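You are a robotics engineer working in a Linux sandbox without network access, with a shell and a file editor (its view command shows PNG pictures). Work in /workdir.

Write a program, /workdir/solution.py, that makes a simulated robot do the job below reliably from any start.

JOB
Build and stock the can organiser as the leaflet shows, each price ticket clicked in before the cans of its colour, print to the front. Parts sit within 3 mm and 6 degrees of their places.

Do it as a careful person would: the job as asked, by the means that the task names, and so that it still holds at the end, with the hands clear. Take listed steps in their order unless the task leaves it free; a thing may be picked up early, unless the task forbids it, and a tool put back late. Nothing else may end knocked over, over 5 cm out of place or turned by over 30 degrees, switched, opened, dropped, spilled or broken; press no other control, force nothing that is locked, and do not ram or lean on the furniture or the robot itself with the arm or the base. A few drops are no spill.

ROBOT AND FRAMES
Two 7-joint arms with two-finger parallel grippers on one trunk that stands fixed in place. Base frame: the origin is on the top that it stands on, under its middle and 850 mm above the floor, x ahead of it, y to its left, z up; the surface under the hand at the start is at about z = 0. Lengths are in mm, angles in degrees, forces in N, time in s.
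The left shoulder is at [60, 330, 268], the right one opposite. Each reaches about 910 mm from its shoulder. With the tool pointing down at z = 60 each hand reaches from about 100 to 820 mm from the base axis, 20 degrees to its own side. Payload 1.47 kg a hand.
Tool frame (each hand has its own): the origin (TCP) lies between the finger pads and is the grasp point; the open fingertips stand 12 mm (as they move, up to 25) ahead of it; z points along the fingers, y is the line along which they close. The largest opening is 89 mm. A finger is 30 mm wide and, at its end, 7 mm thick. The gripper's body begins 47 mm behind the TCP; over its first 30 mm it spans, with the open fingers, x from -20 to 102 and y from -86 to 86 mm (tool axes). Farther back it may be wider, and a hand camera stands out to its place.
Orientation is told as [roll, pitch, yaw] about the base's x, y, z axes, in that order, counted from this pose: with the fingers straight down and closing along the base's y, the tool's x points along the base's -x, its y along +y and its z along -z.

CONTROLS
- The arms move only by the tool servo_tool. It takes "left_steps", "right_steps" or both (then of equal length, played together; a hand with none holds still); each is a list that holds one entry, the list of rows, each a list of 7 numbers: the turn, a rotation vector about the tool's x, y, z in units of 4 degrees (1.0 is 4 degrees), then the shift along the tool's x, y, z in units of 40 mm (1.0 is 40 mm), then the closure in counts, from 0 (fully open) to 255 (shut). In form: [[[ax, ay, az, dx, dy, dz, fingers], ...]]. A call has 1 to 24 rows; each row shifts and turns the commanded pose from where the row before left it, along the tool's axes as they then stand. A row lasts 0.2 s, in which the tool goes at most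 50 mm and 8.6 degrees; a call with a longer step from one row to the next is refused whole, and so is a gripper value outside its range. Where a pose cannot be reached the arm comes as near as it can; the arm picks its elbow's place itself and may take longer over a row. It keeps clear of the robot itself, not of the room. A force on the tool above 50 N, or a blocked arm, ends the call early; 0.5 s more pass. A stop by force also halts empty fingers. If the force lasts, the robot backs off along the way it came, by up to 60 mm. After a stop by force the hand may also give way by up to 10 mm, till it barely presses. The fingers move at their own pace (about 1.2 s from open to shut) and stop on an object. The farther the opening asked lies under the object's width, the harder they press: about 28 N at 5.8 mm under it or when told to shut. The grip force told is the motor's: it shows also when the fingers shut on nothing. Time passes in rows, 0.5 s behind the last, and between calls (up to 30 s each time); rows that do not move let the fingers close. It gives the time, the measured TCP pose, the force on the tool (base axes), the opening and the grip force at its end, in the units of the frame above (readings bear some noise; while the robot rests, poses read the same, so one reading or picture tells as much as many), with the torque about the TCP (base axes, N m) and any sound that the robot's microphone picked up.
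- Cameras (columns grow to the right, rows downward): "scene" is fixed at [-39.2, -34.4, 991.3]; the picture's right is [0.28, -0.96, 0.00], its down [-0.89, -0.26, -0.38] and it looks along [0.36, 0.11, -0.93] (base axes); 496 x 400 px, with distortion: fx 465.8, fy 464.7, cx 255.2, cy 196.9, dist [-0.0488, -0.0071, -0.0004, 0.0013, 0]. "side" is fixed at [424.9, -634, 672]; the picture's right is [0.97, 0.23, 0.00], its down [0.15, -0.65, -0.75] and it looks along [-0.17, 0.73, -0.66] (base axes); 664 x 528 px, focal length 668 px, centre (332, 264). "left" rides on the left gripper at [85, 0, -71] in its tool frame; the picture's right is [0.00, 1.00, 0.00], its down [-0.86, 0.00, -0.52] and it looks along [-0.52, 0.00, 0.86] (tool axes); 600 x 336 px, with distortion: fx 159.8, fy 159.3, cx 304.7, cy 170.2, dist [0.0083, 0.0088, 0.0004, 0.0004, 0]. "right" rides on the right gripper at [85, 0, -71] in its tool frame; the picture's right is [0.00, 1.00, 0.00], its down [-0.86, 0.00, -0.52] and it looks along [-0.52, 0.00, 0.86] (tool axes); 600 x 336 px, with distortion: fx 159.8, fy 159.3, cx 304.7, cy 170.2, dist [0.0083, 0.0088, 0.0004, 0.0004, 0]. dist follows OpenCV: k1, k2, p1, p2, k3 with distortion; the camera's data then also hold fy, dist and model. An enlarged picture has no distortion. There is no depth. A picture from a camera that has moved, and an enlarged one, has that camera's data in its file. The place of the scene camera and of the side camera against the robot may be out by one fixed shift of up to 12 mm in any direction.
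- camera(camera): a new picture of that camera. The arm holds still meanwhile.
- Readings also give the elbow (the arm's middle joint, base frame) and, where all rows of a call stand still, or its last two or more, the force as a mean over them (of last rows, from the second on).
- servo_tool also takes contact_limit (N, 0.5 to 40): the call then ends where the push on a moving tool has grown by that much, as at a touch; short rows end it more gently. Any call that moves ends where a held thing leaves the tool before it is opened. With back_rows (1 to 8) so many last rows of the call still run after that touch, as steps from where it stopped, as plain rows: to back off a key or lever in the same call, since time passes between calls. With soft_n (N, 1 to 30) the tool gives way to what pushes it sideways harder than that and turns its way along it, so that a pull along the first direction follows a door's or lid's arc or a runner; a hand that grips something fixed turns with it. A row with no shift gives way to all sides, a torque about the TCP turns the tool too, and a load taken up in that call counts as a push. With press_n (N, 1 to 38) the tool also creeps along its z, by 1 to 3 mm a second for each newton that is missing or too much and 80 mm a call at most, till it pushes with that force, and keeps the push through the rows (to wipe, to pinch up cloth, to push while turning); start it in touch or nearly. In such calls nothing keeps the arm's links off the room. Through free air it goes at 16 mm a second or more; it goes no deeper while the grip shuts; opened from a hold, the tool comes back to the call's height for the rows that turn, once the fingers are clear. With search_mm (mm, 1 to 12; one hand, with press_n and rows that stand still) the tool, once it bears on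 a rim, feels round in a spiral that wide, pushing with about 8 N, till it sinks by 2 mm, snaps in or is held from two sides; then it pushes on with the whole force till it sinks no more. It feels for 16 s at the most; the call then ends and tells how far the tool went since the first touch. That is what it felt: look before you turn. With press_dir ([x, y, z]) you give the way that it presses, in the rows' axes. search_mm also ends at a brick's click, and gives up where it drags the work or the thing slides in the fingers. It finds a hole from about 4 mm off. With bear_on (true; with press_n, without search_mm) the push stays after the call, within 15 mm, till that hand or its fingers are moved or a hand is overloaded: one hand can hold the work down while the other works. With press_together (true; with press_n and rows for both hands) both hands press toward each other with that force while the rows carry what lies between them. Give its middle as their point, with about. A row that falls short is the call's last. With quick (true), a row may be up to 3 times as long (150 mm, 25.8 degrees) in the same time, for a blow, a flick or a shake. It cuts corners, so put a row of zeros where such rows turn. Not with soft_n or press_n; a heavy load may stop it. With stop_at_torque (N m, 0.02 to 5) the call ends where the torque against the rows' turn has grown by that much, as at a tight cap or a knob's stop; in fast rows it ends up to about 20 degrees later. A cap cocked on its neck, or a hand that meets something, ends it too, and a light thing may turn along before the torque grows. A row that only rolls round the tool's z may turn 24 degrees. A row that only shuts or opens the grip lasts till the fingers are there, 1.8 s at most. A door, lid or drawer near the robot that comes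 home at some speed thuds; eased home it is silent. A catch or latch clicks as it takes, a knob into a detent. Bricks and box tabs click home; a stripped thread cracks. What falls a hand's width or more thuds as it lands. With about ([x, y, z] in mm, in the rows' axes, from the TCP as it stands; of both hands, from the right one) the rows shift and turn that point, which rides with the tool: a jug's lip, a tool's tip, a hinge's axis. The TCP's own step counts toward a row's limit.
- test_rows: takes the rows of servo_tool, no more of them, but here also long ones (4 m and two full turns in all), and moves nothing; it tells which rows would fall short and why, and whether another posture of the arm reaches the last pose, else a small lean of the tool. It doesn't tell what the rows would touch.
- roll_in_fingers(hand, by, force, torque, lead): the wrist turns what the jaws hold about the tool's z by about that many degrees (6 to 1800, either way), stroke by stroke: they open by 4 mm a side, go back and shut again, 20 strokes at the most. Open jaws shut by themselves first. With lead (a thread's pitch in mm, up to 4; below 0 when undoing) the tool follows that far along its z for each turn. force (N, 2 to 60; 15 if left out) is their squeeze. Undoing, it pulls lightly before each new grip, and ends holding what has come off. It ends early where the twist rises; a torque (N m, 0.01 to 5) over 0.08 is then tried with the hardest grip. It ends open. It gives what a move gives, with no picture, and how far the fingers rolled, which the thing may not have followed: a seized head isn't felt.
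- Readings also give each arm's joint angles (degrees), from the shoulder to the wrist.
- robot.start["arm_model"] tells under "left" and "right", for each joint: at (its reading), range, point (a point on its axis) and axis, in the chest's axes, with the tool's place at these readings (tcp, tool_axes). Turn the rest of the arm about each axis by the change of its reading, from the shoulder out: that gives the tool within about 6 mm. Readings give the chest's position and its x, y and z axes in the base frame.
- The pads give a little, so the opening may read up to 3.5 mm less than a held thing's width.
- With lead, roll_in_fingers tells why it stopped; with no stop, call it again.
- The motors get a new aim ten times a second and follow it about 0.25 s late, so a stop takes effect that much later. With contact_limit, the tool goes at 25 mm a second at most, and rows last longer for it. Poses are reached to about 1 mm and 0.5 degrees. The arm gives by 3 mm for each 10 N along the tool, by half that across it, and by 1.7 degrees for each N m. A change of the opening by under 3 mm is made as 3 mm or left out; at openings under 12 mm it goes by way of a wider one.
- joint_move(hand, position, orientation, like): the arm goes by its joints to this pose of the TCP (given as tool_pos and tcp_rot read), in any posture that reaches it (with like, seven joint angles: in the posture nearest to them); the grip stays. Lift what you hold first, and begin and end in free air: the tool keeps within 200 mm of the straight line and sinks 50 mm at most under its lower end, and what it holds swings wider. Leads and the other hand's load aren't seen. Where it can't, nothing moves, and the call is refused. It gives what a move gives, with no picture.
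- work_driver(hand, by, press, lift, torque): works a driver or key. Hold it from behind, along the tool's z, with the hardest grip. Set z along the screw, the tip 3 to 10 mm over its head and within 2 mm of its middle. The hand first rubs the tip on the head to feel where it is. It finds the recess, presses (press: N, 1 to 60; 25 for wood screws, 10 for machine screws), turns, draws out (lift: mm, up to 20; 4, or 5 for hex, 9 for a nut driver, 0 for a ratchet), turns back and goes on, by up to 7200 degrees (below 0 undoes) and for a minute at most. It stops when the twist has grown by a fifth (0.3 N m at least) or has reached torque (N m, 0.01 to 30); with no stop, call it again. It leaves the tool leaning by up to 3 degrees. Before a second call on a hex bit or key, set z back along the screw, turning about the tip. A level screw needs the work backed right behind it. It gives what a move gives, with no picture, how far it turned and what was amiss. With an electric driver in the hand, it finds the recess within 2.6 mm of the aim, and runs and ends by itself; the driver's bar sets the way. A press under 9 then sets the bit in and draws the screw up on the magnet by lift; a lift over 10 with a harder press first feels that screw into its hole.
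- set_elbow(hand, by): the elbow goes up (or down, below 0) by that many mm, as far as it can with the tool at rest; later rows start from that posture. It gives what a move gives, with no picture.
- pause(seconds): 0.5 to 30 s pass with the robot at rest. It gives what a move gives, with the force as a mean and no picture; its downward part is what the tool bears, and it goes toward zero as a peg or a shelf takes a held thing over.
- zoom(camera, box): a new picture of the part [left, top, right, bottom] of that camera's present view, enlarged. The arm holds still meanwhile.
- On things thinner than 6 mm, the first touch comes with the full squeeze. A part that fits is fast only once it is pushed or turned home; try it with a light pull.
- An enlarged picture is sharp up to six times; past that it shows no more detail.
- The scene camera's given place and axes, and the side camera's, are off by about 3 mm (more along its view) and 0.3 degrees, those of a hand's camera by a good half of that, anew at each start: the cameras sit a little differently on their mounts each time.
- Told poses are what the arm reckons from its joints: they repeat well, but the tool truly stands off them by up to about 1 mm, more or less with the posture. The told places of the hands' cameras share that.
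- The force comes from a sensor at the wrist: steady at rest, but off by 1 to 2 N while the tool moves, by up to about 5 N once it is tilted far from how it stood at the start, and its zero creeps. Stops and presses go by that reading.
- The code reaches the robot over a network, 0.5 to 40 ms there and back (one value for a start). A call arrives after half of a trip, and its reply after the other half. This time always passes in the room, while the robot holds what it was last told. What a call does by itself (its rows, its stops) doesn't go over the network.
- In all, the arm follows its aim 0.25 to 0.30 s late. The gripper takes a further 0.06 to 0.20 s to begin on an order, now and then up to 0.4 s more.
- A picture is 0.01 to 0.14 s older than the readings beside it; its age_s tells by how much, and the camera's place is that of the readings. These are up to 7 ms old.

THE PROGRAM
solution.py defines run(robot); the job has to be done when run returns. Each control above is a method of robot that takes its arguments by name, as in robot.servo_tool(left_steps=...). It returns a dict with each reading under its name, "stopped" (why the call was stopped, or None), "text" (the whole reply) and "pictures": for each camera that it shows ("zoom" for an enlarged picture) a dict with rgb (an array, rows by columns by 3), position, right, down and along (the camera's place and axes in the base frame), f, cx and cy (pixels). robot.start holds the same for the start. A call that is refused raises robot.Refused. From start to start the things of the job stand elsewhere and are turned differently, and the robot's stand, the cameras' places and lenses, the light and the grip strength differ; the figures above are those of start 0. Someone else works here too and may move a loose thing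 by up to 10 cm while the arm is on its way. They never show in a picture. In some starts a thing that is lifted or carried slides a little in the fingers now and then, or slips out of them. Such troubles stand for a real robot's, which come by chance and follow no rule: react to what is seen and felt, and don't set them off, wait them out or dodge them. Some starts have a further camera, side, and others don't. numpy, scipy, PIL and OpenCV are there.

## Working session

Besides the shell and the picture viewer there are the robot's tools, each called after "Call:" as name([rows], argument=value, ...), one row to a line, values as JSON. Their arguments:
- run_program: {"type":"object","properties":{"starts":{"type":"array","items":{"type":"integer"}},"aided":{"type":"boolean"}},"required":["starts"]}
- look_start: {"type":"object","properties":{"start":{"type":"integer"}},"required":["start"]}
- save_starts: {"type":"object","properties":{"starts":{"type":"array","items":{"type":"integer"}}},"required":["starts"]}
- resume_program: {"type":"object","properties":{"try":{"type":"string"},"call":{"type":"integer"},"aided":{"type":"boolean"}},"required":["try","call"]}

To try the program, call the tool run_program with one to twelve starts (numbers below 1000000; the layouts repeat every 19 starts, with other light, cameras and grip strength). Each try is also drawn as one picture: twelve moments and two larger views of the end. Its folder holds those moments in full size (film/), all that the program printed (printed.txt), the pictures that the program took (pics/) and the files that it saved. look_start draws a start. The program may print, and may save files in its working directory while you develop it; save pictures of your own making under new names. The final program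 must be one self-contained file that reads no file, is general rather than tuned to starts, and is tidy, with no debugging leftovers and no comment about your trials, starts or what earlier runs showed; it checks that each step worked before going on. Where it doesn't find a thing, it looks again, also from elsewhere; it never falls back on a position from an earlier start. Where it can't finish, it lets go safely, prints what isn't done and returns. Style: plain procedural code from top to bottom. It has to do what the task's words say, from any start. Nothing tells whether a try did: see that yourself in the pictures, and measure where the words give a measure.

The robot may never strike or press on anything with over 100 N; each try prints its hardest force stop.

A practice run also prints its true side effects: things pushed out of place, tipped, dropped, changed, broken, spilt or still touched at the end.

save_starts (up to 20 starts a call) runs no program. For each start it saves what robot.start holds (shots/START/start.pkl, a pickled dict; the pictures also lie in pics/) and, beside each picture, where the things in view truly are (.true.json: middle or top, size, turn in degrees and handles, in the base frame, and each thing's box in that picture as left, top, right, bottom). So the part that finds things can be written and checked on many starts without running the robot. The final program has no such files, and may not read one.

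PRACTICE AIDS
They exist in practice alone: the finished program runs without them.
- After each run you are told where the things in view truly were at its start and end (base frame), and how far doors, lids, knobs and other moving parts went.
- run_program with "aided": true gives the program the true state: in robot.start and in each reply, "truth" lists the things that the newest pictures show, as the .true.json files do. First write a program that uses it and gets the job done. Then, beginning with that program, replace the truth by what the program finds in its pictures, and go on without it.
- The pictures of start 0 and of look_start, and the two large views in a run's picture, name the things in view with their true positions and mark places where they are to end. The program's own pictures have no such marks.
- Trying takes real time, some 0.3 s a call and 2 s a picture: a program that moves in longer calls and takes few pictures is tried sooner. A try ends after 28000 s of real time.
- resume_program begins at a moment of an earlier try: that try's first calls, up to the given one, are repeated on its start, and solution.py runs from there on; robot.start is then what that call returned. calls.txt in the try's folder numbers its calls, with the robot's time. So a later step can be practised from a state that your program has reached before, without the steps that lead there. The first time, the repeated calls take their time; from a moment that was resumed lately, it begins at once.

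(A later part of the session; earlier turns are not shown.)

```bash
cd /workdir && sed -n 280,600p src/d_see.py
```

```text
    """The colours round a can at these heights, as far as the view shows them."""
    rows = np.array([(r * np.cos(a), r * np.sin(a), z, np.cos(a), np.sin(a), 0.5 * (z > 100))
                     for z, r in zip(heights, np.interp(heights, (97, 103), (26.5, 25.3)))
                     for a in np.radians(np.arange(0, 360, 6))])
    return surface_colours(view, pose, rows[:, :3], rows[:, 3:])


def warmth(colours):
    return (colours[:, 0] - colours[:, 2]) / (colours.sum(1) + 0.3)


def colour_name(colours):
    """Which of the lanes' colours most of these are, or None if they are too few."""
    if len(colours) < 15:
        return None
    typical = np.median(warmth(colours))
    return "orange" if typical > 0.12 else "blue" if typical < -0.1 else "black"


def can_colour(view, pose):
    """The colour of a standing can's shoulder and side, or None if it is none of the three."""
    colours = ring_colours(view, pose, (103, 97, 88, 78, 68))
    if len(colours) < 15:
        return None
    low, high = np.percentile(warmth(colours), (30, 70))
    view.note = (round(low, 2), round(high, 2), round(np.percentile(colours.mean(1), 30), 2), len(colours))  # DEV
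    if high > 0.12:
        return "orange"
    if low < -0.08:
        return "blue"
    return "black" if np.percentile(colours.mean(1), 30) < 0.6 else None


def ticket_colour(view, pose):
    """The colour of a ticket's top, or None if that is hidden."""
    top = np.array([(x, y, SIZES["ticket"][2]) for x in range(-18, 19, 2) for y in (-1, 0, 1)])
    return colour_name(surface_colours(view, pose, top, np.tile((0, 0, 1), (len(top), 1))))


def shows_print(view, pose):
    """Whether the face of a ticket that the camera sees bears the white price label, or None if in doubt."""
    side = -np.sign(facing(view, pose))
    points = np.array([(x, 4 * side, z) for x in range(-18, 19, 2) for z in range(8, 25, 2)])
    top = np.array([(x, 0, SIZES["ticket"][2]) for x in range(-18, 19, 2)])
    face = surface_colours(view, pose, points, np.tile((0, side, 0), (len(points), 1)))
    edge = surface_colours(view, pose, top, np.tile((0, 0, 1), (len(top), 1)))
    if len(face) < 30 or len(edge) < 5 or abs(facing(view, pose)) < 0.15:
        return None
    view.note = (np.percentile(face.min(1), 70), np.median(edge.min(1)))  # DEV
    whiteness = np.percentile(face.min(1), 70) / (np.median(edge.min(1)) + 1e-3)
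    return None if 1.8 < whiteness < 2.4 else whiteness > 2


def covered_by(view, parts):
    """The same view, in which these parts are known to hide what lies behind them."""
    blocks = [part_block(part, -3 if part.kind == "can" else -1) for part in parts]
    return imagine(view, covers=view.covers + blocks)


def look(cell, camera, pose=None, size=None):
    """An enlarged view that takes in a box standing on a pose, or else all that the camera sees."""
    lens = cell.robot.start["pictures"][camera]
    frame = np.array(lens["rgb"].shape[1::-1])
    low, high = np.zeros(2), frame
    if camera in HANDS:
        call(cell, "pause", seconds=0.5)
    if pose is not None:
        mount = tool_pose(cell, camera) @ cell.mounts[camera] if camera in HANDS else camera_pose(lens)
        sight = SimpleNamespace(pose=mount, f=lens["f"], centre=(lens["cx"], lens["cy"]))
        corners = transform(pose, np.r_[rectangle(*size[:2]), rectangle(*size)])
        pixels = np.clip(project(sight, corners), 0, frame)
        half = max(np.max(np.ptp(pixels, axis=0) / frame), 0.17) * frame / 2
        middle = np.clip((pixels.min(0) + pixels.max(0)) / 2, half, frame - half)
        low, high = middle - half, middle + half
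    reply = call(cell, "zoom", camera=camera, box=[int(value) for value in (*low, *high)])
    view = as_view(reply["pictures"]["zoom"], cell.corrections.get(camera, np.eye(4)))
    view.calibrated = camera in cell.corrections
    for hand in HANDS:
        tool, gap = tool_pose(cell, hand), reading(cell, hand, "finger_gap")
        view.covers += [block(tool @ shift(0, side * (gap / 2 + 8), -50), (30, 15, 50 + fingertip(gap)))
                        for side in (-1, 1)] + [block(tool @ shift(z=-200), (44, 120, 160))]
    return covered_by(view, cell.parts)


def group_edges(view, pose, members):
    """Edge points of several parts, each given with its pose in the frame of the group."""
    return np.concatenate([np.zeros((0, 9))] + [
        carried(local, part_edges(view, pose @ local, part.kind, part.colour)) for part, local in members])


def empty_slots(cell):
    taken = [part.step for part in cell.parts]
    return [seat_pose(np.eye(4), step) @ shift(tab)
            for step, (kind, *_) in enumerate(LEAFLET) if step not in taken for tab in TABS[kind]]


def fit_base(cell, view, pose, reaches=(5, 2.5, 1.2)):
    """Fit the base, with the plates that stand in it."""
    members = [(part, seat_pose(np.eye(4), part.step)) for part in cell.parts
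               if part.step is not None and part.kind != "can"]

    def edges_of(_, trial):
        return np.r_[base_edges(view, trial, empty_slots(cell)), group_edges(view, trial, members)]

    level = upright(*pose[:2, 3], BASE_SIZE[2], yaw_of(pose))
    pose, _ = fit_pose([view], level, edges_of, reaches=reaches[:2])
    # Until a camera has been calibrated, it may be out along its line of sight.
    pose, share = fit_pose([view], pose, edges_of, (9, 9, 0 if view.calibrated else 1.5, 0, 0, 9), reaches[1:])
    return upright(*pose[:2, 3], BASE_SIZE[2], yaw_of(pose)), share


def fit_parts(view, pose, parts, doubt=LEVEL, reaches=(5, 2.5, 1.2)):
    """Fit parts that keep their places to each other. Returns the move that does it, and the share."""
    members = [(part, inverse(pose) @ part.pose) for part in parts]
    fitted, share = fit_pose([view], pose, lambda _, trial: group_edges(view, trial, members), doubt, reaches)
    return fitted @ inverse(pose), share


def fit_freely(views, part, pose, reaches, doubt=(6, 6, 6, 12, 12, 12)):
    """Fit a part that may lie in any way to several views. Returns the pose and the share."""
    middle = shift(z=SIZES[part.kind][2] / 2)

    def edges_of(view, trial):
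        return carried(inverse(middle), part_edges(view, trial @ inverse(middle), part.kind, part.colour))

    fitted, share = fit_pose(views, pose @ middle, edges_of, doubt, reaches)
    return fitted @ inverse(middle), share


def slope_field(views, colour, twins, axes):
    """At each point of a grid, the way in which the views show the colour to grow, leaving out its twins."""
    grid = np.stack(np.meshgrid(*axes, indexing="ij"), -1)
    field = np.zeros(grid.shape, np.float32)
    for view in views:
        image = cv2.GaussianBlur(view.image, (0, 0), 1.5)
        for twin in twins:
            width, thickness, height = np.add(SIZES[twin.kind], (3, 3, 1.5))
            corners = transform(twin.pose, np.r_[rectangle(width, thickness), rectangle(width, thickness, height)])
            cv2.fillConvexPoly(image, cv2.convexHull(project(view, corners).astype(np.int32)), (np.nan,) * 3)
        colours = sample(image, project(view, grid).reshape(len(grid), -1, 2)).reshape(grid.shape)
        tint = colours @ TINTS[colour]
        slope = np.stack(np.gradient(tint if colour == "black" else np.maximum(tint, 0)), -1)
        size = np.linalg.norm(slope, axis=3) + 0.02 + 0.05 * colours.mean(3)
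        field += np.nan_to_num(slope / size[..., None]) / len(views)
    return field


def search_freely(views, part, twins, middle, radius=130, grain=2.5):
    """Poses round a middle at which the outline of a plate or ticket, lying in any way, matches the views."""
    low = np.r_[middle[:2] - radius, -5]
    axes = [np.arange(start, start + span, grain) for start, span in zip(low, (2 * radius, 2 * radius, 115))]
    sharp = slope_field(views, part.colour, twins, axes)
    fields = {blur: gaussian_filter(sharp, np.array([blur, blur, blur, 0]) / grain) for blur in (4, 3, 2, 1.4, 1)}
    centre = shift(z=SIZES[part.kind][2] / 2)
    edges = carried(inverse(centre), edge_points(profile(part.kind), part.colour, SIZES[part.kind][0] / 7))
    inward = np.cross(edges[:, 3:6], (0, 1, 0))
    rng, found = np.random.default_rng(0), []

    def scores(poses, field):
        places = np.clip((transform(poses, edges[:, :3]) - low) / grain + 0.5, 0, np.subtract(field.shape[:3], 1))
        slopes = field[tuple(np.moveaxis(places.astype(int), 2, 0))]
        return ((slopes @ poses[:, :3, :3]) * inward).sum(2).mean(1)

    def scatter(count, distance, degrees):
        moves = np.tile(np.eye(4), (count, 1, 1))
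        moves[:, :3, :3] = Rotation.from_rotvec(np.radians(rng.normal(0, degrees, (count, 3)))).as_matrix()
        moves[:, :3, 3] = rng.normal(0, distance, (count, 3))
        return moves

    # Many random poses for each way to lie: flat, on its side or head, anyhow, or high up. The best are improved.
    for lie, spread, highest in ((turn("x", 90), 9, 22), (turn("y", 90), 1, 18), (turn("y", 180), 1, 18),
                                 (np.eye(4), 150, 22), (turn("x", 90), 14, 80)):
        poses = np.array([turn("z", yaw) @ lie for yaw in range(360)])[rng.integers(0, 360, 70000)]
        poses = poses @ scatter(len(poses), 0, spread)
        poses[:, 2, 3] = rng.uniform(0, highest, len(poses)) - transform(poses, edges[:, :3])[..., 2].min(1)
        poses[:, :2, 3] = middle[:2] + rng.uniform(-radius, radius, (len(poses), 2)) * 0.85
        for count, (blur, field) in zip((1800, 800, 300, 150, 100), fields.items()):
            poses = poses[np.argsort(-scores(poses, field))[:count]]
            for _ in range(5):
                trials = np.tile(poses, (5, 1, 1)) @ scatter(5 * count, 0.6 * blur, min(1.6 * blur, spread))
                trials = np.r_[poses, trials]
                poses = trials[scores(trials, field).reshape(6, count).argmax(0) * count + np.arange(count)]
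        enough = len(found) + 3
        for pose in poses[np.argsort(-scores(poses, sharp))]:
            distinct = all(apart(pose, item)[0] > 6 or pose[:3, 2] @ item[:3, 2] < 0.96 for item in found)
            found += [pose] * (distinct and len(found) < enough)
    return [pose @ inverse(centre) for pose in found]


def is_clear(cell, part):
    """Whether the middle of a part's top is well away from all that is known."""
    top = transform(part.pose, [(0, 0, SIZES[part.kind][2])])
    return gaps(obstacles(cell), top[None], np.zeros(1)).min() > 16


def is_vacant(cell, kind, pose):
    """Whether a part at this pose would lie outside of the furniture and the known parts."""
    width, thickness, height = SIZES[kind]
    points = list(product(np.linspace(-0.4, 0.4, 5) * width, (0,), np.linspace(0.2, 0.8, 3) * height))
    blocks = furniture_blocks(cell, -thickness) + [part_block(part) for part in cell.parts]
    room = gaps(blocks, transform(pose, points)[:, None], np.zeros(1))
    return np.median(room.min(1)) > 2.5


def likely_poses(cell, views, part, middle):
    """Where round a middle a plate or ticket may lie or stand."""
    poses = search_freely(views, part, [item for item in cell.parts if item.colour == part.colour], middle)
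    for view, z in zip(views, (CARRIER_TOP, CARRIER_TOP + TAB_DEPTH) * 2):
        standing = search(view, top_edges(part.kind, part.colour), np.r_[middle[:2], z], 130, range(0, 180, 3), 5)
        poses += [pose for pose, _ in standing if all(apart(pose, item.pose)[0] > 22 for item in cell.parts)][:2]
    # Of a ticket that lies on its back, the label shows more than the body.
    on_back = shift(z=SIZES["ticket"][1] / 2) @ turn("x", -90) @ shift(z=-SIZES["ticket"][2] / 2)
    face = profile("ticket")[::-1] + (0, LABEL[0, 1], 0)
    edges = carried(on_back, np.r_[edge_points(LABEL, "white", 2), edge_points(face, part.colour, 3)]).round(6)
    for view, z in zip(views, (0, CARRIER_TOP) * 2) if part.kind == "ticket" else ():
        lying = search(view, edges, np.r_[middle[:2], z], 130, range(0, 360, 6), 2, grain=1.5)
        poses += [pose @ on_back for pose, _ in lying]
    return poses + [part.pose]


def support(views, part, pose):
    """How well the views bear a pose out: by the edges along the part's width or height, whichever do less."""
    # A few edge points may agree by chance.
    agreeing = {0: [False] * 12, 2: [False] * 12}
    for view, axis in product(views, agreeing):
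        edges = part_edges(view, pose, part.kind, part.colour)
        edges = edges[np.abs(edges[:, 3 + axis]) > 0.9]
        if len(edges):
            measured = measure_edges(view, pose, edges, 1.2)
            agreeing[axis] += list((np.abs(edge_errors(view, pose, measured)) < 1.1) & (measured[3] > 0.2))
    return min(map(np.mean, agreeing.values()))


def spot_label(views, slot):
    """The pose of a ticket whose label these views show over a slot, or None."""
    views = [view for view in views if facing(view, slot) > 0.15]
    if not views:
        return None
    edges = edge_points(LABEL, "white", 2)
    pose, share = fit_pose(views, slot @ shift(z=4), lambda *_: edges, (0.5, 0.5, 4, 1, 1, 1), (3, 1.2))
    return pose if share > 0.7 else None


def spot_part(cell, views, part, middle):
    """The pose in which these views show a plate or ticket round a middle, however it lies, or None."""
    # A ticket that has dropped into its seat may be as dark as the base.
    for step in open_steps(cell):
        if LEAFLET[step][:2] == ("ticket", part.colour):
            pose = spot_label(views, seat_pose(cell.base, step))
            if pose is not None:
                log(cell, "spotted in its seat", pose)  # DEV
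                cell.last_fits = [(pose, 1, 1)]  # DEV
                return pose
    spins = (0, 180) if part.kind == "ticket" else (0,)
    fits = [fit_freely(views, part, pose @ turn("z", spin), (2, 1.2))
            for pose in likely_poses(cell, views, part, middle) if is_vacant(cell, part.kind, pose)
            for spin in spins]
    fits.sort(key=lambda fit: -fit[1])
    fits += [fit_freely(views, part, pose, (5, 2.5, 1.2)) for pose in [fit[0] for fit in fits[:4]] + [part.pose]]
    fits = [(pose, share, support(views, part, pose)) for pose, share in fits if is_vacant(cell, part.kind, pose)]
    pose, *scores = max(fits, key=lambda fit: fit[1] + fit[2], default=(part.pose, 0))
    cell.last_fits = sorted(fits, key=lambda fit: -fit[1] - fit[2])  # DEV
    log(cell, "spotted", part.kind, part.colour, pose, scores, "tilt", np.degrees(np.arccos(pose[2, 2])), truth(cell, part, pose), [fit[1:] for fit in cell.last_fits[:8]])  # DEV
    return pose if min(scores) > 0.48 else None


def may_be_can(cell, views, colour, pose):
    """Whether a fallen can has room at this pose, and the views show a sleeve of its colour there."""
    foot, sleeve = (np.concatenate([ring_colours(view, pose, heights) for view in views])
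                    for heights in ((11, 14), (22, 36, 44, 52, 60)))
    ground = obstacles(imagine(cell, anchor=None, parts=[]))
    sunk = gaps(ground, transform(pose[None], [(0, 0, SIZES["can"][2] / 2)]), np.zeros(1)).min() < 10
    if sunk or colour_name(sleeve) != colour or not is_vacant(cell, "can", pose):
        return False
    # An empty lane looks much like a black can, but for the bright foot.
    return colour != "black" or len(foot) > 15 and np.median(foot.min(1)) > 1.8 * np.median(sleeve.min(1))


def spot_fallen_can(cell, views, part, middle):
    """The pose in which these views show a can that lies or leans round a middle, or None."""
    centre = shift(z=(CAN_RINGS[2][0] + CAN_RINGS[4][0]) / 2)
    lie = turn("y", 90) @ inverse(centre)
    edges = carried(lie, can_edges(SimpleNamespace(pose=shift(z=1e4)), lie, part.colour))
    edges[:, 2] = 22 * (edges[:, 2] > 11)
    fits = [(pose @ lie, score) for view, z in product(views, (27, 43, 65, 95))
            for pose, score in search(view, edges, np.r_[middle[:2], z], 130, range(0, 360, 8), 3, grain=3)]

    def best(count):
        likely = [fit for fit in fits if may_be_can(cell, views, part.colour, fit[0])]
        return sorted(likely, key=lambda fit: -fit[1])[:count]

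    # The likeliest poses are improved, at last also with the two ends changed over.
    for count, ways, reaches in ((24, (0,), (8, 4, 2)), (5, (0, 180), (6, 3, 1.5)), (2, (0, 180), (3, 1.2))):
        fits = [fit_freely(views, part, pose @ centre @ turn("y", way) @ inverse(centre), reaches, ROUND)
                for pose, _ in best(count) for way in ways]
    fits = best(2)  # DEV
    log(cell, "fallen can", part.colour, [(middle_of(imagine(part, pose=pose)), tilt_of(pose), share, truth(cell, part, pose), [can_colour(view, pose) for view in views]) for pose, share in fits], verbose=True)  # DEV
    cell.last_fits = fits  # DEV
    return next((pose for pose, share in best(1) if share > 0.47), None)


def spot_can(cell, views, part, middle):
    """The pose in which these views show a can round a middle, standing or fallen, or None."""
    rim, best, highest = rim_edges(RIM_RADII[::2]), None, 0.35
    for view, z in product(views[:2], (0, CARRIER_TOP)):
        for pose, _ in search(view, rim, np.r_[middle[:2], z], 130, count=8, grain=1.5, lines=True):
            colours = [can_colour(some, pose) for some in views]
            if colours.count(part.colour) > 1 and is_clear(cell, imagine(part, pose=pose)):
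                score = np.mean([search(some, rim, pose[:3, 3], 2, grain=1, lines=True)[0][1] for some in views])
                log(cell, "can spotted", pose, score, colours, verbose=True)  # DEV
                if score > highest:
                    best, highest = pose, score
    if best is None:
        return spot_fallen_can(cell, views, part, middle)
    # A can that has its lid on top but could not be gripped may lean against something.
    top = shift(z=SIZES["can"][2])
    starts = [best @ top @ turn("yz", (20, yaw)) @ inverse(top) for yaw in range(0, 360, 45) if part.misses]
    fits = [fit_freely(views, part, pose, (8, 4, 2, 1.2), ROUND) for pose in starts + [best]]
    pose, _ = max(fits, key=lambda fit: fit[1])
    log(cell, "can lean", [(tilt_of(fit[0]), fit[1]) for fit in fits])  # DEV
    return pose if starts and tilt_of(pose) > 8 else best
```

```bash
cd /workdir && grep -n "^def " src/b_plan.py && sed -n '/^def tilt_of/,/^def held_part/p' src/b_plan.py | head -220
```

```text
6:def other(hand):
10:def active_first(cell):
14:def imagine(record, **changes):
18:def with_moved(cell, part, pose):
24:def travel_time(a, b):
29:def detours(hand, start, goal, seed):
41:def route(cell, hand, start, goal):
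75:def stances(blocks, hand, idle, pose, offset):
91:def rest_posture(cell, hand):
101:def grasp(kind, spin, lean):
111:def leans(kind):
116:def by_fingertips(pose, lean, gap):
122:def can_grasps():
132:def plate_grasps(kind):
152:def all_grasps(kind):
161:def spans(kind):
166:def grip_width(kind, tool):
171:def open_gap(width):
175:def release_gap(width):
179:def held_part(part, tool):
183:def stands(part):
187:def middle_of(part):
191:def laid_flat(part):
198:def grasp_frame(part):
205:def carry_height(cell, part):
212:def spins_of(kind):
216:def way_in(tools):
222:def room_for(blocks, tools, gap, distances=(0, 12, 30, 60)):
229:def grips_alone(cell, part, tool):
236:def untried(cell, hand, joints):
242:def stances_over(cell, hand, part, tool, room):
249:def stations(cell, hand, part, tools, gap, wanted=()):
261:def turning_cost(kind, angles):
267:def new_plan(part, hand, tool, posture, cost):
272:def plan_transfer(cell, part, seat, deeper=0):
299:def plan_delivery(cell, hand, held, seat):
313:def in_reach(cell, part, seat):
319:def hands_clear(kind, giving, taking):
329:def relay_grasps(kind):
336:def hand_overs(kind, tool):
346:def plan_pick_up(cell, part, seat):
374:def drag_paths(cell, part):
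396:def pushing(part, path):
409:def drawing(part, path):
418:def plan_stroke(cell, part, stroke):
439:def plan_drag(cell, part, seat):
459:def plan_shove(cell, part, seat):
478:def strain(joints):
482:def plan_meeting(cell, part, grasps):
515:def plan_hand_over(cell, seat):
532:def seat_pose(base, step):
537:def spare_parts(cell, step):
547:def free_slots(cell, part):
554:def stopovers(cell, part, seat):
561:def plan_stopover(cell, part, seat):
570:def plan_step(cell, step):
585:def hardest_step(cell, base, limit):
598:def best_slide(cell):
```

```bash
cd /workdir && sed -n 99,478p src/b_plan.py
```

```text
def grasp(kind, spin, lean):
    """The tool's pose in the part's frame, leaning about the line along which the fingers close."""
    if kind == "ticket":
        # By its two ends, and a little to the front, where the dividers leave room.
        hold = upright(0, -4, SIZES[kind][2] + 2, spin + 90)
    else:
        hold = upright(0, 0, SIZES[kind][2] - 14, spin)
    return hold @ turn("y", lean) @ DOWN @ shift(z=-10)


def leans(kind):
    sizes = (7, 10, 14, 20, 30) if kind == "ticket" else (15, 30, 45)
    return [0] + [side * size for size in sizes for side in (1, -1)]


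def by_fingertips(pose, lean, gap):
    """The tool's pose when its fingertips just reach a pose: with their foremost corner, if it leans."""
    back = fingertip(gap) + 4 * np.tan(np.radians(abs(lean))) + 0.4
    return pose @ turn("y", lean) @ shift(np.sign(lean) * (FINGER_WIDTH / 2 - 4), 0, -back)


def can_grasps():
    """Every way to hold a can by its sides, each with a cost."""
    found = [(grasp("can", spin, 0), 0) for spin in range(0, 360, 90)]
    places = product((25, 40, 55, 70, 85), (45, 65, 90, 115, 135), (1, -1))
    for (z, lean, side), roll, spin, back in product(places, (0, 8, -8, 18, -18, 30, -30), (0, 180), (8, 16)):
        tool = upright(0, 0, z, roll + spin) @ turn("y", side * lean) @ DOWN @ shift(z=-back)
        found.append((tool, abs(z - 55) / 10 + abs(roll) / 8 + back / 3))
    return found


def plate_grasps(kind):
    """Every way to hold a plate or ticket, each with a cost: by its faces from any side, or by two edges."""
    width, thickness, height = SIZES[kind]
    found = [(grasp(kind, spin, lean), abs(lean) / 5 + spin % 180 / 20)
             for lean in leans(kind) for spin in range(0, 360, 90 if "stop" in kind else 180)]
    sides = ([(x, height - 14, 0) for x in {0, *TABS[kind]}] + [(x, 0, 180) for x in TABS[kind]]
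             + [(side * (width / 2 - 14), height / 2, side * 90) for side in (1, -1)])
    for (x, z, side), lean, spin, back in product(sides, (0, 25, -25, 45, -45), (0, 180), (10, 21)):
        tool = shift(x, 0, z) @ turn("y", side + lean) @ turn("z", spin) @ DOWN @ shift(z=-back)
        found.append((tool, abs(lean) / 5 + back / 3))
    pinches = [(height - spans(kind)[2] / 2, spin) for spin in (0, 180)]
    pinches += product((3, 15, height - 12), (90, -90)) if width < FULL_GAP else ()
    for (z, spin), face, lean, depth in product(pinches, (90, -90), (0, 15, -15, 35, -35), (thickness / 2, 10)):
        tips = shift(z=z) @ turn("x", face) @ turn("z", spin) @ shift(z=depth)
        span = grip_width(kind, tips)
        found.append((by_fingertips(tips, lean, span), abs(lean) / depth + 12 - depth / 2 + max(span - 75, 0)))
    return found


@lru_cache(None)
def all_grasps(kind):
    """The grasps that leave room between a part and the palm, each with a cost."""
    found = can_grasps() if kind == "can" else plate_grasps(kind)
    palm = tool_balls(FULL_GAP)[tool_balls(FULL_GAP)[:, 2] < -50]
    body = part_block(SimpleNamespace(kind=kind, pose=shift()))
    room = tool_gaps([body], np.array([tool for tool, _ in found]), palm)[:, 0]
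    return [option for option, free in zip(found, room) if free > 3]


def spans(kind):
    """The sizes of a part through its middle, with the tab if it has one there."""
    return np.add(SIZES[kind], (0, 0, TAB_DEPTH * (0 in TABS[kind])))


def grip_width(kind, tool):
    """How wide a part is between the fingers, given the tool's pose in its frame."""
    return spans(kind)[np.argmax(np.abs(tool[:3, 1]))]


def open_gap(width):
    return min(width + (18 if width < 9 else 11), FULL_GAP)


def release_gap(width):
    return min(width + (12 if width < 9 else 6), FULL_GAP)


def held_part(part, tool):
    return SimpleNamespace(part=part, in_hand=inverse(tool), width=grip_width(part.kind, tool))


def stands(part):
    return tilt_of(part.pose) < 8


def middle_of(part):
    return transform(part.pose, [(0, 0, SIZES[part.kind][2] / 2)])[0]


def laid_flat(part):
    """The pose of a fallen plate or ticket, were it turned about its middle until it lay flat."""
    up, middle = (0, 0, np.copysign(1, part.pose[2, 1])), shift(*middle_of(part))
    slant = Rotation.align_vectors([up], [part.pose[:3, 1]])[0].as_rotvec(degrees=True)
    return middle @ nudge([0, 0, 0, *slant]) @ inverse(middle) @ part.pose


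def grasp_frame(part):
    """A part that nearly stands straight, or nearly lies flat, is taken as if it did so exactly."""
    if stands(part):
        return levelled(part.pose)
    return laid_flat(part) if apart(part.pose, laid_flat(part))[1] < 5 else part.pose


def carry_height(cell, part):
    """How far a part is lifted to pass over everything between its two places."""
    tallest = max(SIZES[item.kind][2] for item in cell.parts
                  if item.kind != "can" or part.kind in ("can", "ticket"))
    return tallest + SAG + 4 + (0 if part.kind == "can" else TAB_DEPTH)


def spins_of(kind):
    return np.arange(0, 360, 3.75 if kind == "can" else 180)


def way_in(tools):
    """The steepest direction from which the open fingers can slide over a part."""
    closing = tools[..., :3, 1]
    return unit((0, 0, 1) - closing * closing[..., 2:])


def room_for(blocks, tools, gap, distances=(0, 12, 30, 60)):
    """The room that the open hand has at these distances on its way in to each of the poses."""
    poses = np.tile(tools, (len(distances), 1, 1, 1))
    poses[..., :3, 3] += np.multiply.outer(distances, way_in(tools))
    return tool_gaps(blocks, poses.reshape(-1, 4, 4), tool_balls(gap)).min(1).reshape(-1, len(tools)).min(0)


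def grips_alone(cell, part, tool):
    """Whether the fingers would shut on this part alone, where it has fallen against another or another on it."""
    others = [part_block(item) for item in cell.parts
              if item is not part and part.kind != "can" and not (stands(item) and stands(part))]
    return (tool_gaps(others, (grasp_frame(part) @ tool)[None], tool_balls(grip_width(part.kind, tool))) > 3).all()


def untried(cell, hand, joints):
    """Which of these postures are unlike those that have failed."""
    failed = np.reshape(cell.failed[hand], (-1, 7))
    return (np.abs(joints[:, None] - failed).max(2) > 12).all(1)


def stances_over(cell, hand, part, tool, room):
    """Postures over a pose of the tool that have not failed before: rows of joint angles and cost."""
    idle = arm_as_balls(cell, other(hand), cell.rest[other(hand)])
    joints, cost = stances(obstacles(cell, part), hand, idle, tool, (0, 0, carry_height(cell, part)))
    return np.c_[joints, cost + max(9 - room, 0) ** 2 / 5][untried(cell, hand, joints)]


def stations(cell, hand, part, tools, gap, wanted=()):
    """Ways to stand over these poses of the tool, one for each spin of a part: spin, posture and cost."""
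    spins, room = spins_of(part.kind), room_for(obstacles(cell, part), tools, gap)
    chosen, found = [], []
    for i in np.argsort(-room):
        distinct = all(abs(wrapped(spins[i] - spin)) > 25 for spin in chosen)
        if room[i] > np.clip(room.max() - 1, -1, 1.5) and (distinct or spins[i] % 180 in wanted):
            chosen.append(spins[i])
            found += [(spins[i], *row) for row in stances_over(cell, hand, part, tools[i], room[i])]
    return np.reshape(found, (-1, 9))


def turning_cost(kind, angles):
    """A ticket has to face the front, a can had better, and a plate is the same on both faces."""
    half_round, otherwise = {"ticket": (1e6, 1e6), "can": (18, 24)}.get(kind, (0, 1e6))
    return np.select([angles % 360 == 0, angles % 180 == 0], [0, half_round], otherwise)


def new_plan(part, hand, tool, posture, cost):
    return SimpleNamespace(part=part, hand=hand, grasp=tool, posture=posture, cost=cost,
                           stroke=None, stopover=None)


def plan_transfer(cell, part, seat, deeper=0):
    """Choose the hand, the grasp and the posture for taking a part that is to go to a pose, or None."""
    best = None
    for lean in leans(part.kind):
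        grasps = shift(z=-deeper) @ np.array([grasp(part.kind, spin, lean) for spin in spins_of(part.kind)])
        width = grip_width(part.kind, grasps[0])
        for hand in active_first(cell):
            effort = abs(lean) / 5 + (hand != cell.active) * 3
            if best and best.cost < effort + 9 or not all(grips_alone(cell, part, tool) for tool in grasps[:2]):
                continue
            puts = stations(cell, hand, part, seat @ grasps, release_gap(width))
            if not len(puts):
                continue
            picks = stations(cell, hand, part, grasp_frame(part) @ grasps, open_gap(width), puts[:, 0] % 180)
            if not len(picks):
                continue
            cost = (effort + turning_cost(part.kind, picks[:, None, 0] - puts[:, 0])
                    + (picks[:, 8] + travel_time(joints_of(cell, hand), picks[:, 1:8]))[:, None]
                    + puts[:, 8] + travel_time(picks[:, None, 1:8], puts[:, 1:8]))
            i, j = np.unravel_index(np.argmin(cost), cost.shape)
            if cost[i, j] < (best.cost if best else 1e3):
                tool = shift(z=-deeper) @ grasp(part.kind, picks[i, 0], lean)
                best = new_plan(part, hand, tool, picks[i, 1:8], cost[i, j])
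                best.lean, best.put, best.spin = lean, puts[j, 1:8], picks[i, 0] - puts[j, 0]  # DEV
    return best


def plan_delivery(cell, hand, held, seat):
    """The spin that a held part will have at a pose, the posture over it and the cost, or None."""
    kind = held.part.kind
    tools = np.array([seat @ turn("z", spin) @ inverse(held.in_hand) for spin in spins_of(kind)])
    if tilt_of(tools[0] @ DOWN) > 50:
        return None
    puts = stations(cell, hand, held.part, tools, release_gap(held.width), wanted=[0])
    cost = puts[:, 8] + turning_cost(kind, puts[:, 0]) + travel_time(joints_of(cell, hand), puts[:, 1:8])
    if not len(puts) or cost.min() > 1e3:
        return None
    best = puts[np.argmin(cost)]
    return SimpleNamespace(spin=best[0], posture=best[1:8], cost=cost.min())


def in_reach(cell, part, seat):
    """Whether any hand could put a part into a seat, once it held it from the top."""
    return any(plan_delivery(cell, hand, held_part(part, grasp(part.kind, spin, lean)), seat)
               for lean in leans(part.kind) for hand in HANDS for spin in (0, 180))


def hands_clear(kind, giving, taking):
    """Whether one hand can take a part by one grasp while the other holds it by another."""
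    def gap(a, b):
        return (cdist(transform(giving, a[:, :3]), transform(taking, b[:, :3])) - a[:, 3:] - b[:, 3]).min()

    fingers = tool_balls(release_gap(grip_width(kind, giving))), tool_balls(open_gap(grip_width(kind, taking)))
    return gap(*fingers) > 4 and gap(body_balls(FULL_GAP), body_balls(50)) > 29


@lru_cache(None)
def relay_grasps(kind):
    """The grasps from the top, and the grasps from which a part can be passed on to one of those."""
    tops = [shift(x) @ grasp(kind, spin, lean) for x, spin, lean in product(TABS[kind], (0, 180), (0, 25, -25))]
    tops = tops or [grasp(kind, spin, 0) for spin in range(0, 360, 90)]
    return tops, [tool for tool, _ in all_grasps(kind) if any(hands_clear(kind, tool, top) for top in tops)]


def hand_overs(kind, tool):
    """How often a part that is held by this grasp has to change hands before it is held from the top."""
    if tilt_of(tool @ DOWN) < 50:
        return 0
    for count, grasps in enumerate(relay_grasps(kind), 1):
        if any(hands_clear(kind, tool, taking) for taking in grasps):
            return count
    return np.inf


def plan_pick_up(cell, part, seat):
    """Choose the hand, the grasp and the posture for picking up a part however it lies, or None."""
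    if not in_reach(cell, part, seat):
        return None
    blocks, pose, lowest = obstacles(cell, part), grasp_frame(part), 0
    if part.kind != "can":
        lowest = transform(pose, profile(part.kind))[:, 2].min() - abs(pose[2, 1]) * SIZES[part.kind][1] / 2
    floor = block(shift(*pose[:2, 3], min(lowest, CARRIER_TOP) - 50), (400, 400, 50))
    options = []
    for tool, cost in all_grasps(part.kind):
        tilt, gap = tilt_of(pose @ tool @ DOWN), open_gap(grip_width(part.kind, tool))
        fits = tilt < 62 and room_for(blocks + [floor], (pose @ tool)[None], gap)[0] > 0.5
        if fits and grips_alone(cell, part, tool):
            room = room_for(blocks, (pose @ tool)[None], gap, (6, 18, 36, 60))[0]
            options.append((20 + cost + tilt / 8 + 10 * hand_overs(part.kind, tool), tool, room))
    best = None
    for (effort, tool, room), hand in product(sorted(options, key=lambda option: option[0]), HANDS):
        if effort + 3 > (best.cost if best else 1e3):
            break
        if hand_overs(part.kind, tool) == 0 and not plan_delivery(cell, hand, held_part(part, tool), seat):
            effort += 12
        for row in stances_over(cell, hand, part, pose @ tool, room):
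            if not best or effort + row[7] < best.cost:
                best = new_plan(part, hand, tool, row[:7], effort + row[7])
                best.lean = "fallen", tilt_of(pose @ tool @ DOWN), hand_overs(part.kind, tool), grip_width(part.kind, tool), room, len(options)  # DEV
    return best


def drag_paths(cell, part):
    """Some ways along which a fallen part can slide, shortest first, each as a list of shifts."""
    balls = np.insert(edge_points(profile(part.kind), part.colour, 6)[:, :3], 3, 2, axis=1)
    blocks = obstacles(cell, part)[1:]
    # It is kept away from the edges of the top, behind the robot and beyond the rack.
    x, y, _ = middle_of(part)
    spots = [spot for spot in product(range(-300, 301, 12), repeat=2)
             if spot[0] >= min(-40 - x, 0) and spot[1] <= max(cell.anchor[1] + 75 - y, 0)]
    room = tool_gaps(blocks, np.array([shift(*spot) for spot in spots]) @ part.pose, balls)
    allowed = np.minimum(room[spots.index((0, 0))] - 4, 2 if cell.margins == MARGINS[0] else -3)
    free = {spot for spot, gap in zip(spots, room) if (gap > allowed).all()} - {(0, 0)}
    paths = [[(0, 0)]]
    for path in paths:
        for step in sorted(product((-12, 0, 12), repeat=2), key=np.linalg.norm):
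            spot = tuple(np.add(path[-1], step))
            if spot in free:
                free.remove(spot)
                paths.append(path + [spot])
    paths = [path for path in paths[:560] if len(path) > 2]
    return paths[::len(paths) // 60 + 1]


def pushing(part, path):
    """The stroke that pushes a fallen part along the start of a path, from the ground behind it."""
    move, middle = np.array(path[:6][-1]), middle_of(part)
    way = unit(move)
    rim = transform(part.pose, edge_points(profile(part.kind), part.colour, 2)[:, :3])
    rim = rim[np.abs((rim - middle)[:, :2] @ (way[1], -way[0])) < 10]
    rear = rim[np.argmin(rim[:, :2] @ way)]
    start = middle[:2] + way * ((rear - middle)[:2] @ way - 22)
    points = [(*start, level + 1.5) for level in (0, CARRIER_TOP, BASE_SIZE[2]) if level < rear[2]]
    return SimpleNamespace(starts=[(point, point[2]) for point in points], press=0,
                           path=np.linspace((0, 0), move + 12 * way, 7))


def drawing(part, path):
    """The stroke that draws a fallen part along a path by pressing on it, best where it is highest."""
    width, thickness, height = SIZES[part.kind]
    points = list(product((0, 12 - width / 2, width / 2 - 12), (0,), (height / 2, 8, height - 8)))
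    points = transform(part.pose, points) + (0, 0, thickness / 2)
    costs = np.linalg.norm(points - middle_of(part), axis=1) / 8 - points[:, 2]
    return SimpleNamespace(starts=list(zip(points, costs)), press=8, path=path[:8])


def plan_stroke(cell, part, stroke):
    """Choose the hand, its pose and the posture for a stroke with the shut fingertips, or None."""
    options = sorted(product(stroke.starts, range(0, 360, 30), (0, 20, -20, 40, -40, 55, -55)),
                     key=lambda option: option[0][1] + abs(option[2]) / 5)
    way_up = [shift(*stroke.path[-1], share * carry_height(cell, part)) for share in (0.5, 1)]
    blocks, moves = obstacles(cell, part), np.array([shift(*spot) for spot in stroke.path] + way_up)
    for ((point, _), yaw, lean), hand in product(options, active_first(cell)):
        tool = by_fingertips(upright(*point, yaw) @ DOWN, lean, 0)
        if not stroke.press and room_for([part_block(part)], tool[None], 0)[0] < 2:
            continue
        room = room_for(blocks, moves @ tool, 0, (3 if stroke.press else 0, 30, 60)).min()
        rows = stances_over(cell, hand, part, tool, room) if room > 1 else ()
        idle = arm_as_balls(cell, other(hand), cell.rest[other(hand)])
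        for row in sorted(rows, key=lambda row: row[7])[:4]:
            joints, reached, _ = follow(hand, [row[:7]] * len(moves), moves @ tool, 12)
            if (reached & in_range(joints)).all() and arm_gaps(blocks, hand, joints, idle).min() > 12:
                plan = new_plan(part, hand, inverse(grasp_frame(part)) @ tool, row[:7], row[7])
                return imagine(plan, stroke=stroke)
    return None


def plan_drag(cell, part, seat):
    """Plan to slide a fallen plate or ticket toward the nearest place where it can be picked up, or None."""
    paths = drag_paths(cell, part) if in_reach(cell, part, seat) else []

    def can_be_picked_up(path):
        middle = middle_of(part) + (*path[-1], 0)
        on_carrier = any(is_over(carrier, middle) for carrier in cell.carriers.values())
        drop = middle[2] - CARRIER_TOP * on_carrier - SIZES[part.kind][1] / 2
        return plan_pick_up(*with_moved(cell, part, shift(*path[-1], -drop) @ laid_flat(part)), seat)

    useful = list(islice(filter(can_be_picked_up, paths), 6))
    for means, path in product((drawing, pushing) if part.stuck % 2 else (pushing, drawing), useful):
        plan = plan_stroke(cell, part, means(part, path))
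        log(cell, "  drag path", means.__name__, path, plan and (plan.hand, tilt_of(grasp_frame(part) @ plan.grasp @ DOWN)))  # DEV
        if plan:
            plan.lean = means.__name__  # DEV
            return plan
    return None


def plan_shove(cell, part, seat):
    """Plan to push a fallen can lengthwise to the nearest place where it can be picked up, or None."""
    axis, middle = unit(part.pose[:3, 2] * (1, 1, 0)), middle_of(part)
    blocks, balls = obstacles(imagine(cell, anchor=None), part), ball_row((0, 0, 24), (0, 0, 87), 18, 16)
    for distance, way in product(range(20, 240, 15), (axis, -axis)):
        path = np.linspace(0 * way, (distance + 20) * way, 9)
        if tool_gaps(blocks, np.array([shift(*spot) for spot in path]) @ part.pose, balls).min() < 0:
            continue
        if plan_pick_up(*with_moved(cell, part, shift(*distance * way) @ part.pose), seat):
            aside = np.cross(way, (0, 0, 1))
            starts = [(middle - 77 * way + off * aside - (0, 0, 4), abs(off)) for off in (0, 12, -12)]
            plan = plan_stroke(cell, part, SimpleNamespace(starts=starts, press=0, path=path[:, :2]))
            log(cell, "  shove", distance, way, plan and (plan.hand, tilt_of(grasp_frame(part) @ plan.grasp @ DOWN)))  # DEV
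            if plan:
                plan.lean = "shove"  # DEV
                return plan
    return None


def strain(joints):
```

```bash
cd /workdir && sed -n 530,608p src/b_plan.py; sed -n 1,95p src/a_model.py; sed -n '/^def furniture_blocks/,/^def arm_/p' src/a_model.py | head -70
```

```text
def seat_pose(base, step):
    _, _, x, y, yaw = LEAFLET[step]
    return base @ upright(x, y, 0, yaw)


def spare_parts(cell, step):
    """The loose parts that would do for a step: those that lie about, then the farthest first."""
    def order(part):
        distance = apart(part.pose, cell.base)[0]
        return stands(part) and part.misses > 1, stands(part) and distance > 120, -distance

    parts = [part for part in cell.parts if part.step is None and (part.kind, part.colour) == LEAFLET[step][:2]]
    return sorted(parts, key=order)


def free_slots(cell, part):
    """The places in the rack or on the tray where such a part has stood, and none stands now."""
    others = [item.pose for item in cell.parts if item is not part]
    return [slot for kind, slot in cell.vacated
            if kind == part.kind and all(apart(slot, pose)[0] > 35 for pose in others)]


def stopovers(cell, part, seat):
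    """The free slots from which a part could be taken to its seat."""
    for slot, spin in product(free_slots(cell, part), (0, 180) if part.kind == "ticket" else (0,)):
        if plan_transfer(*with_moved(cell, part, slot @ turn("z", spin)), seat):
            yield slot @ turn("z", spin)


def plan_stopover(cell, part, seat):
    """Plan to bring a part to a slot from which it can be taken to its seat, or None."""
    for slot in stopovers(cell, part, seat):
        plan = plan_transfer(cell, part, slot)
        if plan:
            return imagine(plan, stopover=slot)
    return None


def plan_step(cell, step):
    """Plan the next move for a step, with as much room to the furniture as can be had, or None."""
    seat = seat_pose(cell.base, step)
    for ranks in ((0, 1), (2,)):
        for margins, rank, part in product(MARGINS, ranks, spare_parts(cell, step)):
            cell.margins = margins
            slide = plan_shove if part.kind == "can" else plan_drag
            planners = ((plan_transfer, plan_stopover, plan_pick_up) if stands(part) else
                        (plan_pick_up, slide) if part.misses < 2 else (slide, plan_pick_up))
            plan = rank < len(planners) and planners[rank](cell, part, seat)
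            if plan:
                return plan
    return None


def hardest_step(cell, base, limit):
    """The cost of the hardest outer part that is still to come, were the base at this pose."""
    worst = 0
    for step in reversed(range(len(LEAFLET))):
        kind, _, _, y, _ = LEAFLET[step]
        spare = [part for part in spare_parts(cell, step) if stands(part)][-1:]
        if spare and kind != "can" and abs(y) >= 66 and worst < limit:
            built = [SimpleNamespace(kind=LEAFLET[i][0], pose=seat_pose(base, i)) for i in range(step)]
            plan = plan_transfer(imagine(cell, base=base, parts=built + spare), spare[0], seat_pose(base, step))
            worst = max(worst, plan.cost if plan else np.inf)
    return worst


def best_slide(cell):
    """How far ahead the base has to be slid so that the hands can reach all of its places."""
    best, lowest = 0, np.inf
    for distance in (0, 25, -25, 45, -45, 70, 100, 130):
        if lowest < 22 or abs(distance) > 45 and lowest < np.inf:
            break
        cost = hardest_step(cell, shift(distance) @ cell.base, lowest - 4)
        if cost < lowest - 4:
            best, lowest = distance, cost
        log(cell, "   slide", distance, cost)  # DEV
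    return best
"""Build and stock the can organiser.

The hand cameras find the rack, the base, the cans and the tickets by fitting their outlines. Then the
leaflet's steps are done in order: each part is measured, gripped, carried, put in by feel and checked.
Parts that slip out are looked for and picked up again; parts that lean or stand aside are righted.

Lengths are in mm and angles in degrees. A pose is a 4 x 4 matrix in the robot's base frame.
A part's own frame lies in the middle of its body's lower face, x along its width and z up.
"""
from functools import lru_cache
from itertools import islice, product
from types import SimpleNamespace

import cv2
import numpy as np
from scipy.ndimage import gaussian_filter
from scipy.optimize import least_squares
from scipy.spatial.distance import cdist
from scipy.spatial.transform import Rotation

HANDS = ("left", "right")
PLATES = ("tall stop", "low stop", "divider")

# Width, thickness and height of each body, the cut at its top corners, and where its tabs are.
SIZES = {"tall stop": (52, 4, 75), "low stop": (52, 4, 40), "divider": (140, 4, 55),
         "ticket": (47.8, 7.4, 30), "can": (53, 53, 111)}
CORNER_CUTS = {"tall stop": 8, "low stop": 8, "divider": 15, "ticket": 1}
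TABS = {"tall stop": (0,), "low stop": (0,), "divider": (-40, 40), "ticket": (0,), "can": ()}
TAB_WIDTH, TAB_DEPTH = 24, 10
SLOT_SIZE = (24.6, 4.6)
# A ticket's label: corners. A can's rim: radii. Its pull tab: size and middle.
LABEL = np.array([(-20.1, -3.7, 2.8), (-20.1, -3.7, 23.4), (20.1, -3.7, 23.4), (20.1, -3.7, 2.8)])
RIM_RADII = (21, 21.4, 21.8, 22.2, 22.6)
PULL_TAB = ((13.4, 24), (0, -6.2, 108.7))
# Height and radius of a can's foot and heel, of its sleeve's hem, shoulder and neck, and of its rim.
CAN_RINGS = ((0, 19), (12, 26.5), (17.5, 26.5), (95, 26.5), (104.5, 22.8), (111, 22.3))
# Weights on red, green and blue that make a thing of each colour stand out from grey.
TINTS = {"red": (1, -0.5, -0.5), "green": (-0.7, 1, -0.3), "blue": (-0.8, 0, 0.8),
         "orange": (0.7, 0, -0.7), "white": (0.33, 0.33, 0.33), "black": (-0.33, -0.33, -0.33)}

# The organiser's base: x runs from its front edge to the back, y to the left.
BASE_SIZE = (190, 226, 18)
LANES = {"black": 66, "orange": 0, "blue": -66}
TOLERANCE = 3
# The leaflet's steps in order: kind of part, colour, and x, y and yaw of its place on the base.
LEAFLET = (
    [("tall stop", "red", 62, y, -90) for y in (0, -66, 66)]
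    + [("low stop", "green", -54, y, -90) for y in (-66, 0, 66)]
    + [("divider", "white", 8, y, 0) for y in (-99, -33, 33, 99)]
    + [("can", colour, 31.5, LANES[colour], 0) for colour in ("orange", "blue", "black")]
    + [("can", colour, -23.6, LANES[colour], 0) for colour in ("orange", "blue", "black")]
    + [("ticket", colour, -80, LANES[colour], -90) for colour in ("blue", "orange", "black")])

# The rack that the plates come in, and the tray with the cans and tickets.
CARRIER_TOP = 16
CARRIER_SIZE = (262, 222)
TRAY_FROM_RACK = (-10, -514, 0)
RACK_SLOTS = ([("tall stop", "red", -58, y, -90) for y in (-72, 0, 72)]
              + [("low stop", "green", -103, y, -90) for y in (-72, 0, 72)]
              + [("divider", "white", 47, y, 0) for y in (-84, -28, 28, 84)])
TICKET_ROW, TICKET_PITCH = -100, 72

# Furniture and goods to keep clear of, as two corners of a box, counted from the rack's middle.
KEEP_OUT = [
    ((-148, 183, 0), (400, 253, 1000)),      # side frame of the shelf
    ((-198, 173, 0), (-143, 273, 180)),      # packets that hang on it
    ((-800, 305, 0), (400, 400, 1000)),      # curtain
    ((322, -1200, 0), (420, 253, 1000)),     # back rail and wall
    ((-5, -1200, 0), (182, -665, 280)),      # bottles
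    ((182, -1200, 0), (330, -730, 280)),
    ((-125, -1200, 0), (0, -725, 135))]      # other cans
# The leaflet's sheet leans on a stand: its size, its slope, and the boxes that it may be in until it is measured.
SHEET_SIZE, SHEET_SLOPE = (316, 420, 140), 60
SHEET_ZONE = [((x, -505, 0), (330, 0, z)) for x, z in ((147, 60), (175, 130), (210, 200), (245, 275))]
# Room to leave to the furniture and to the idle arm: as wanted, and at the least.
MARGINS = ((15, 22), (3, 18))
# The links feel nothing, so they keep this much farther from the furniture than the hand.
LINK_BERTH = 8

# The arms: shoulder, step from each joint to the next, joint ranges, and capsules round the links
# of the left arm (link, two ends in that link's frame, radius). The right arm is its mirror image.
SHOULDERS = {"left": (60, 330, 268), "right": (60, -330, 268)}
JOINT_STEPS = [(0, 0, 0), (0, 0, 0), (0, 0, 293), (52.5, 0, 0), (-77.5, 0, 342.5), (0, 0, 0),
               (-76, 0, 97)]
TOOL_LENGTH = 149.9
JOINT_LOW = np.array([-170, -110, -150, 15, -130, -60, -171])
JOINT_HIGH = np.array([170, 110, 150, 176, 130, 150, 171])
# A posture in which the arm is at ease, and how far each joint may be from it where the hands meet.
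EASY_JOINTS = np.array([35, -5, -15, 110, 0, 70, 0])
EASY_SPAN = np.array([75, 45, 80, 48, 100, 52, 160])
LINK_CAPSULES = [
    (0, (0, 0, -100), (0, 0, 0), 50), (0, (0, 10, 0), (0, -50, 0), 50),
    (1, (0, -85, 0), (0, -85, 90), 52), (1, (0, -85, 100), (0, 0, 130), 50),
    (1, (0, 0, 130), (0, 0, 200), 48),
    (2, (0, 0, -93), (52, 0, 0), 48), (2, (52, 0, 0), (52, 30, 0), 48), (2, (30, -8, 8), (30, -8, 8), 60),
def furniture_blocks(cell, margin=0):
    if cell.anchor is None:
        return []
    found = [box(cell.anchor + low - margin, cell.anchor + high + margin, LINK_BERTH)
             for low, high in KEEP_OUT + SHEET_ZONE * (cell.sheet is None)]
    if cell.sheet is not None:
        back = cell.sheet @ shift(z=-SHEET_SIZE[2] - margin)
        found.append(block(back, np.add(SHEET_SIZE, 2 * margin), berth=LINK_BERTH))
    return found


def obstacles(cell, without=None, spread=0.0):
    """The robot's stand, the furniture and the things of the job, as far as they are known."""
    found = stand_blocks() + furniture_blocks(cell, cell.margins[0])
    found += [block(pose, (*CARRIER_SIZE, CARRIER_TOP - 2)) for pose in cell.carriers.values()]
    if cell.base is not None:
        found.append(block(cell.base @ shift(z=-BASE_SIZE[2]), BASE_SIZE))
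    return found + [part_block(part, spread) for part in cell.parts if part is not without]


def is_over(carrier, point):
    return (np.abs(transform(inverse(carrier), [point])[0, :2]) < np.divide(CARRIER_SIZE, 2)).all()


def gaps(blocks, centres, radii):
    """For each set of balls, its gap to each of the obstacles, up to 60 mm."""
    found = np.full((len(centres), len(blocks)), 60.0)
    low, high = (centres - radii[:, None]).min((0, 1)), (centres + radii[:, None]).max((0, 1))
    for i, item in enumerate(blocks):
        if (np.abs(np.clip(item.middle, low, high) - item.middle) - item.extent).max() > 60:
            continue
        x, y, z = (np.abs(transform(item.inward, centres.reshape(-1, 3))) - item.half).T
        flat = (np.sqrt(np.maximum(x, 0) ** 2 + np.maximum(y, 0) ** 2)
                + np.minimum(np.maximum(x, y), 0) - item.radius)
        gap = np.sqrt(np.maximum(flat, 0) ** 2 + np.maximum(z, 0) ** 2) + np.minimum(np.maximum(flat, z), 0)
        found[:, i] = np.minimum((gap.reshape(len(centres), -1) - radii).min(1), 60)
    return found


def tool_gaps(blocks, poses, balls):
    return gaps(blocks, transform(poses, balls[:, :3]), balls[:, 3])


def arm_gaps(blocks, hand, joints, idle, load=()):
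```

```bash
cd /workdir && grep -h "confirm ticket" runs/04[0-3]*/printed.txt runs/038*/printed.txt | awk '{print}' | grep -v "ticket blue\|ticket orange" | cut -c1-140 | head -100; cat /tmp/ed.py
```

```text
import re
def sub(path, old, new):
    s=open(path).read(); assert s.count(old)==1,(path,old,s.count(old)); open(path,'w').write(s.replace(old,new))
A,B,C,D,E=['/workdir/src/'+n for n in ('a_model.py','b_plan.py','c_move.py','d_see.py','e_job.py')]
```

```bash
cd /workdir && cat dev/rp.py; grep -n "orange" runs/043_start110/printed.txt | tail -12 | cut -c1-260; tail -20 runs/043_start110/printed.txt | cut -c1-220
```

```text
import sys,json,glob,pickle,time,os
import numpy as np
sys.path.insert(0,'/workdir')
exec(''.join(open(f).read() for f in sorted(glob.glob('/workdir/src/[a-e]_*.py'))))
_d=open('/workdir/src/z_dev.py').read()
exec(_d[:_d.index('def log(')]+_d[_d.index('def heard('):_d.index('_N = [0]')])
QUIET=[False]
def log(cell,*items,verbose=False):
    if not QUIET[0]: print(' '.join(_fmt(x) for x in items))
from dev.u import load,SH
from mont import mont
np.set_printoptions(suppress=True,precision=2,linewidth=200)
def files(run): return sorted(glob.glob(f'/workdir/runs/{run}/pics/*_zoom.png'),key=lambda f:int(os.path.basename(f).split('_')[0]))
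def records(run):
    out=[]
    with open(f'/workdir/runs/{run}/views.pkl','rb') as f:
        while True:
            try:
                out.append(pickle.load(f)); out[-1]['state'].setdefault('sheet',None)
                for p in out[-1]['state']['parts']: vars(p).setdefault('spotted',False)
            except EOFError: return out
def V(f,corr=np.eye(4)):
    p=load(f); v=as_view(p,corr); v.rgb=p['rgb']; v.calibrated=not np.allclose(corr,np.eye(4)); return v
def replay(run,k,recs=None):
    r=(recs or records(run))[k]; cell=SimpleNamespace(**r['state'])
    v=V(files(run)[k],cell.corrections.get(r['camera'],np.eye(4))); v.covers=list(r['covers']); v.why=r['why']; v.camera=r['camera']
    return cell,v
def draw(view,items,zoom=1,gamma=.7):
    im=cv2.resize((255*(view.rgb/255.)**gamma).astype('u1'),None,fx=zoom,fy=zoom,interpolation=cv2.INTER_CUBIC)
    for pts,col in items:
        for u,v in project(view,pts):
            if abs(u)<5000 and abs(v)<5000: cv2.circle(im,(int(((u+.5)*zoom-.5)*16),int(((v+.5)*zoom-.5)*16)),12,col,-1,cv2.LINE_AA,4)
    return im
def outline(view,part): return transform(part.pose,part_edges(view,part.pose,part.kind,part.colour)[:,:3])
def things(cell):
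    t=cell.readings.get('truth') or []
    return t['things'] if isinstance(t,dict) else t
def recal(run,R):
    out={}
    for h in HANDS:
        ks=[k for k,r in enumerate(R) if r['why']=='calibrate' and r['camera']==h][-2:]
        cv=[replay(run,k,R) for k in ks]; cell=cv[-1][0]
        pose,_=fit_base(cell,cv[-1][1],cell.base,(9,3,1.2))
        out[h]=camera_correction([v for _,v in cv],upright(*pose[:2,3],18,yaw_of(pose)),empty_slots(cell))
    return out
def replay2(run,k,R,corr):
    cell,v=replay(run,k,R)
    if v.camera in corr: v.pose=v.pose@inverse(cell.corrections.get(v.camera,np.eye(4)))@corr[v.camera]
    return cell,v
1:Stopped: no hand can bring a orange ticket to its place
2:Not in place: orange ticket, black ticket
Stopped: no hand can bring a orange ticket to its place
Not in place: orange ticket, black ticket
```

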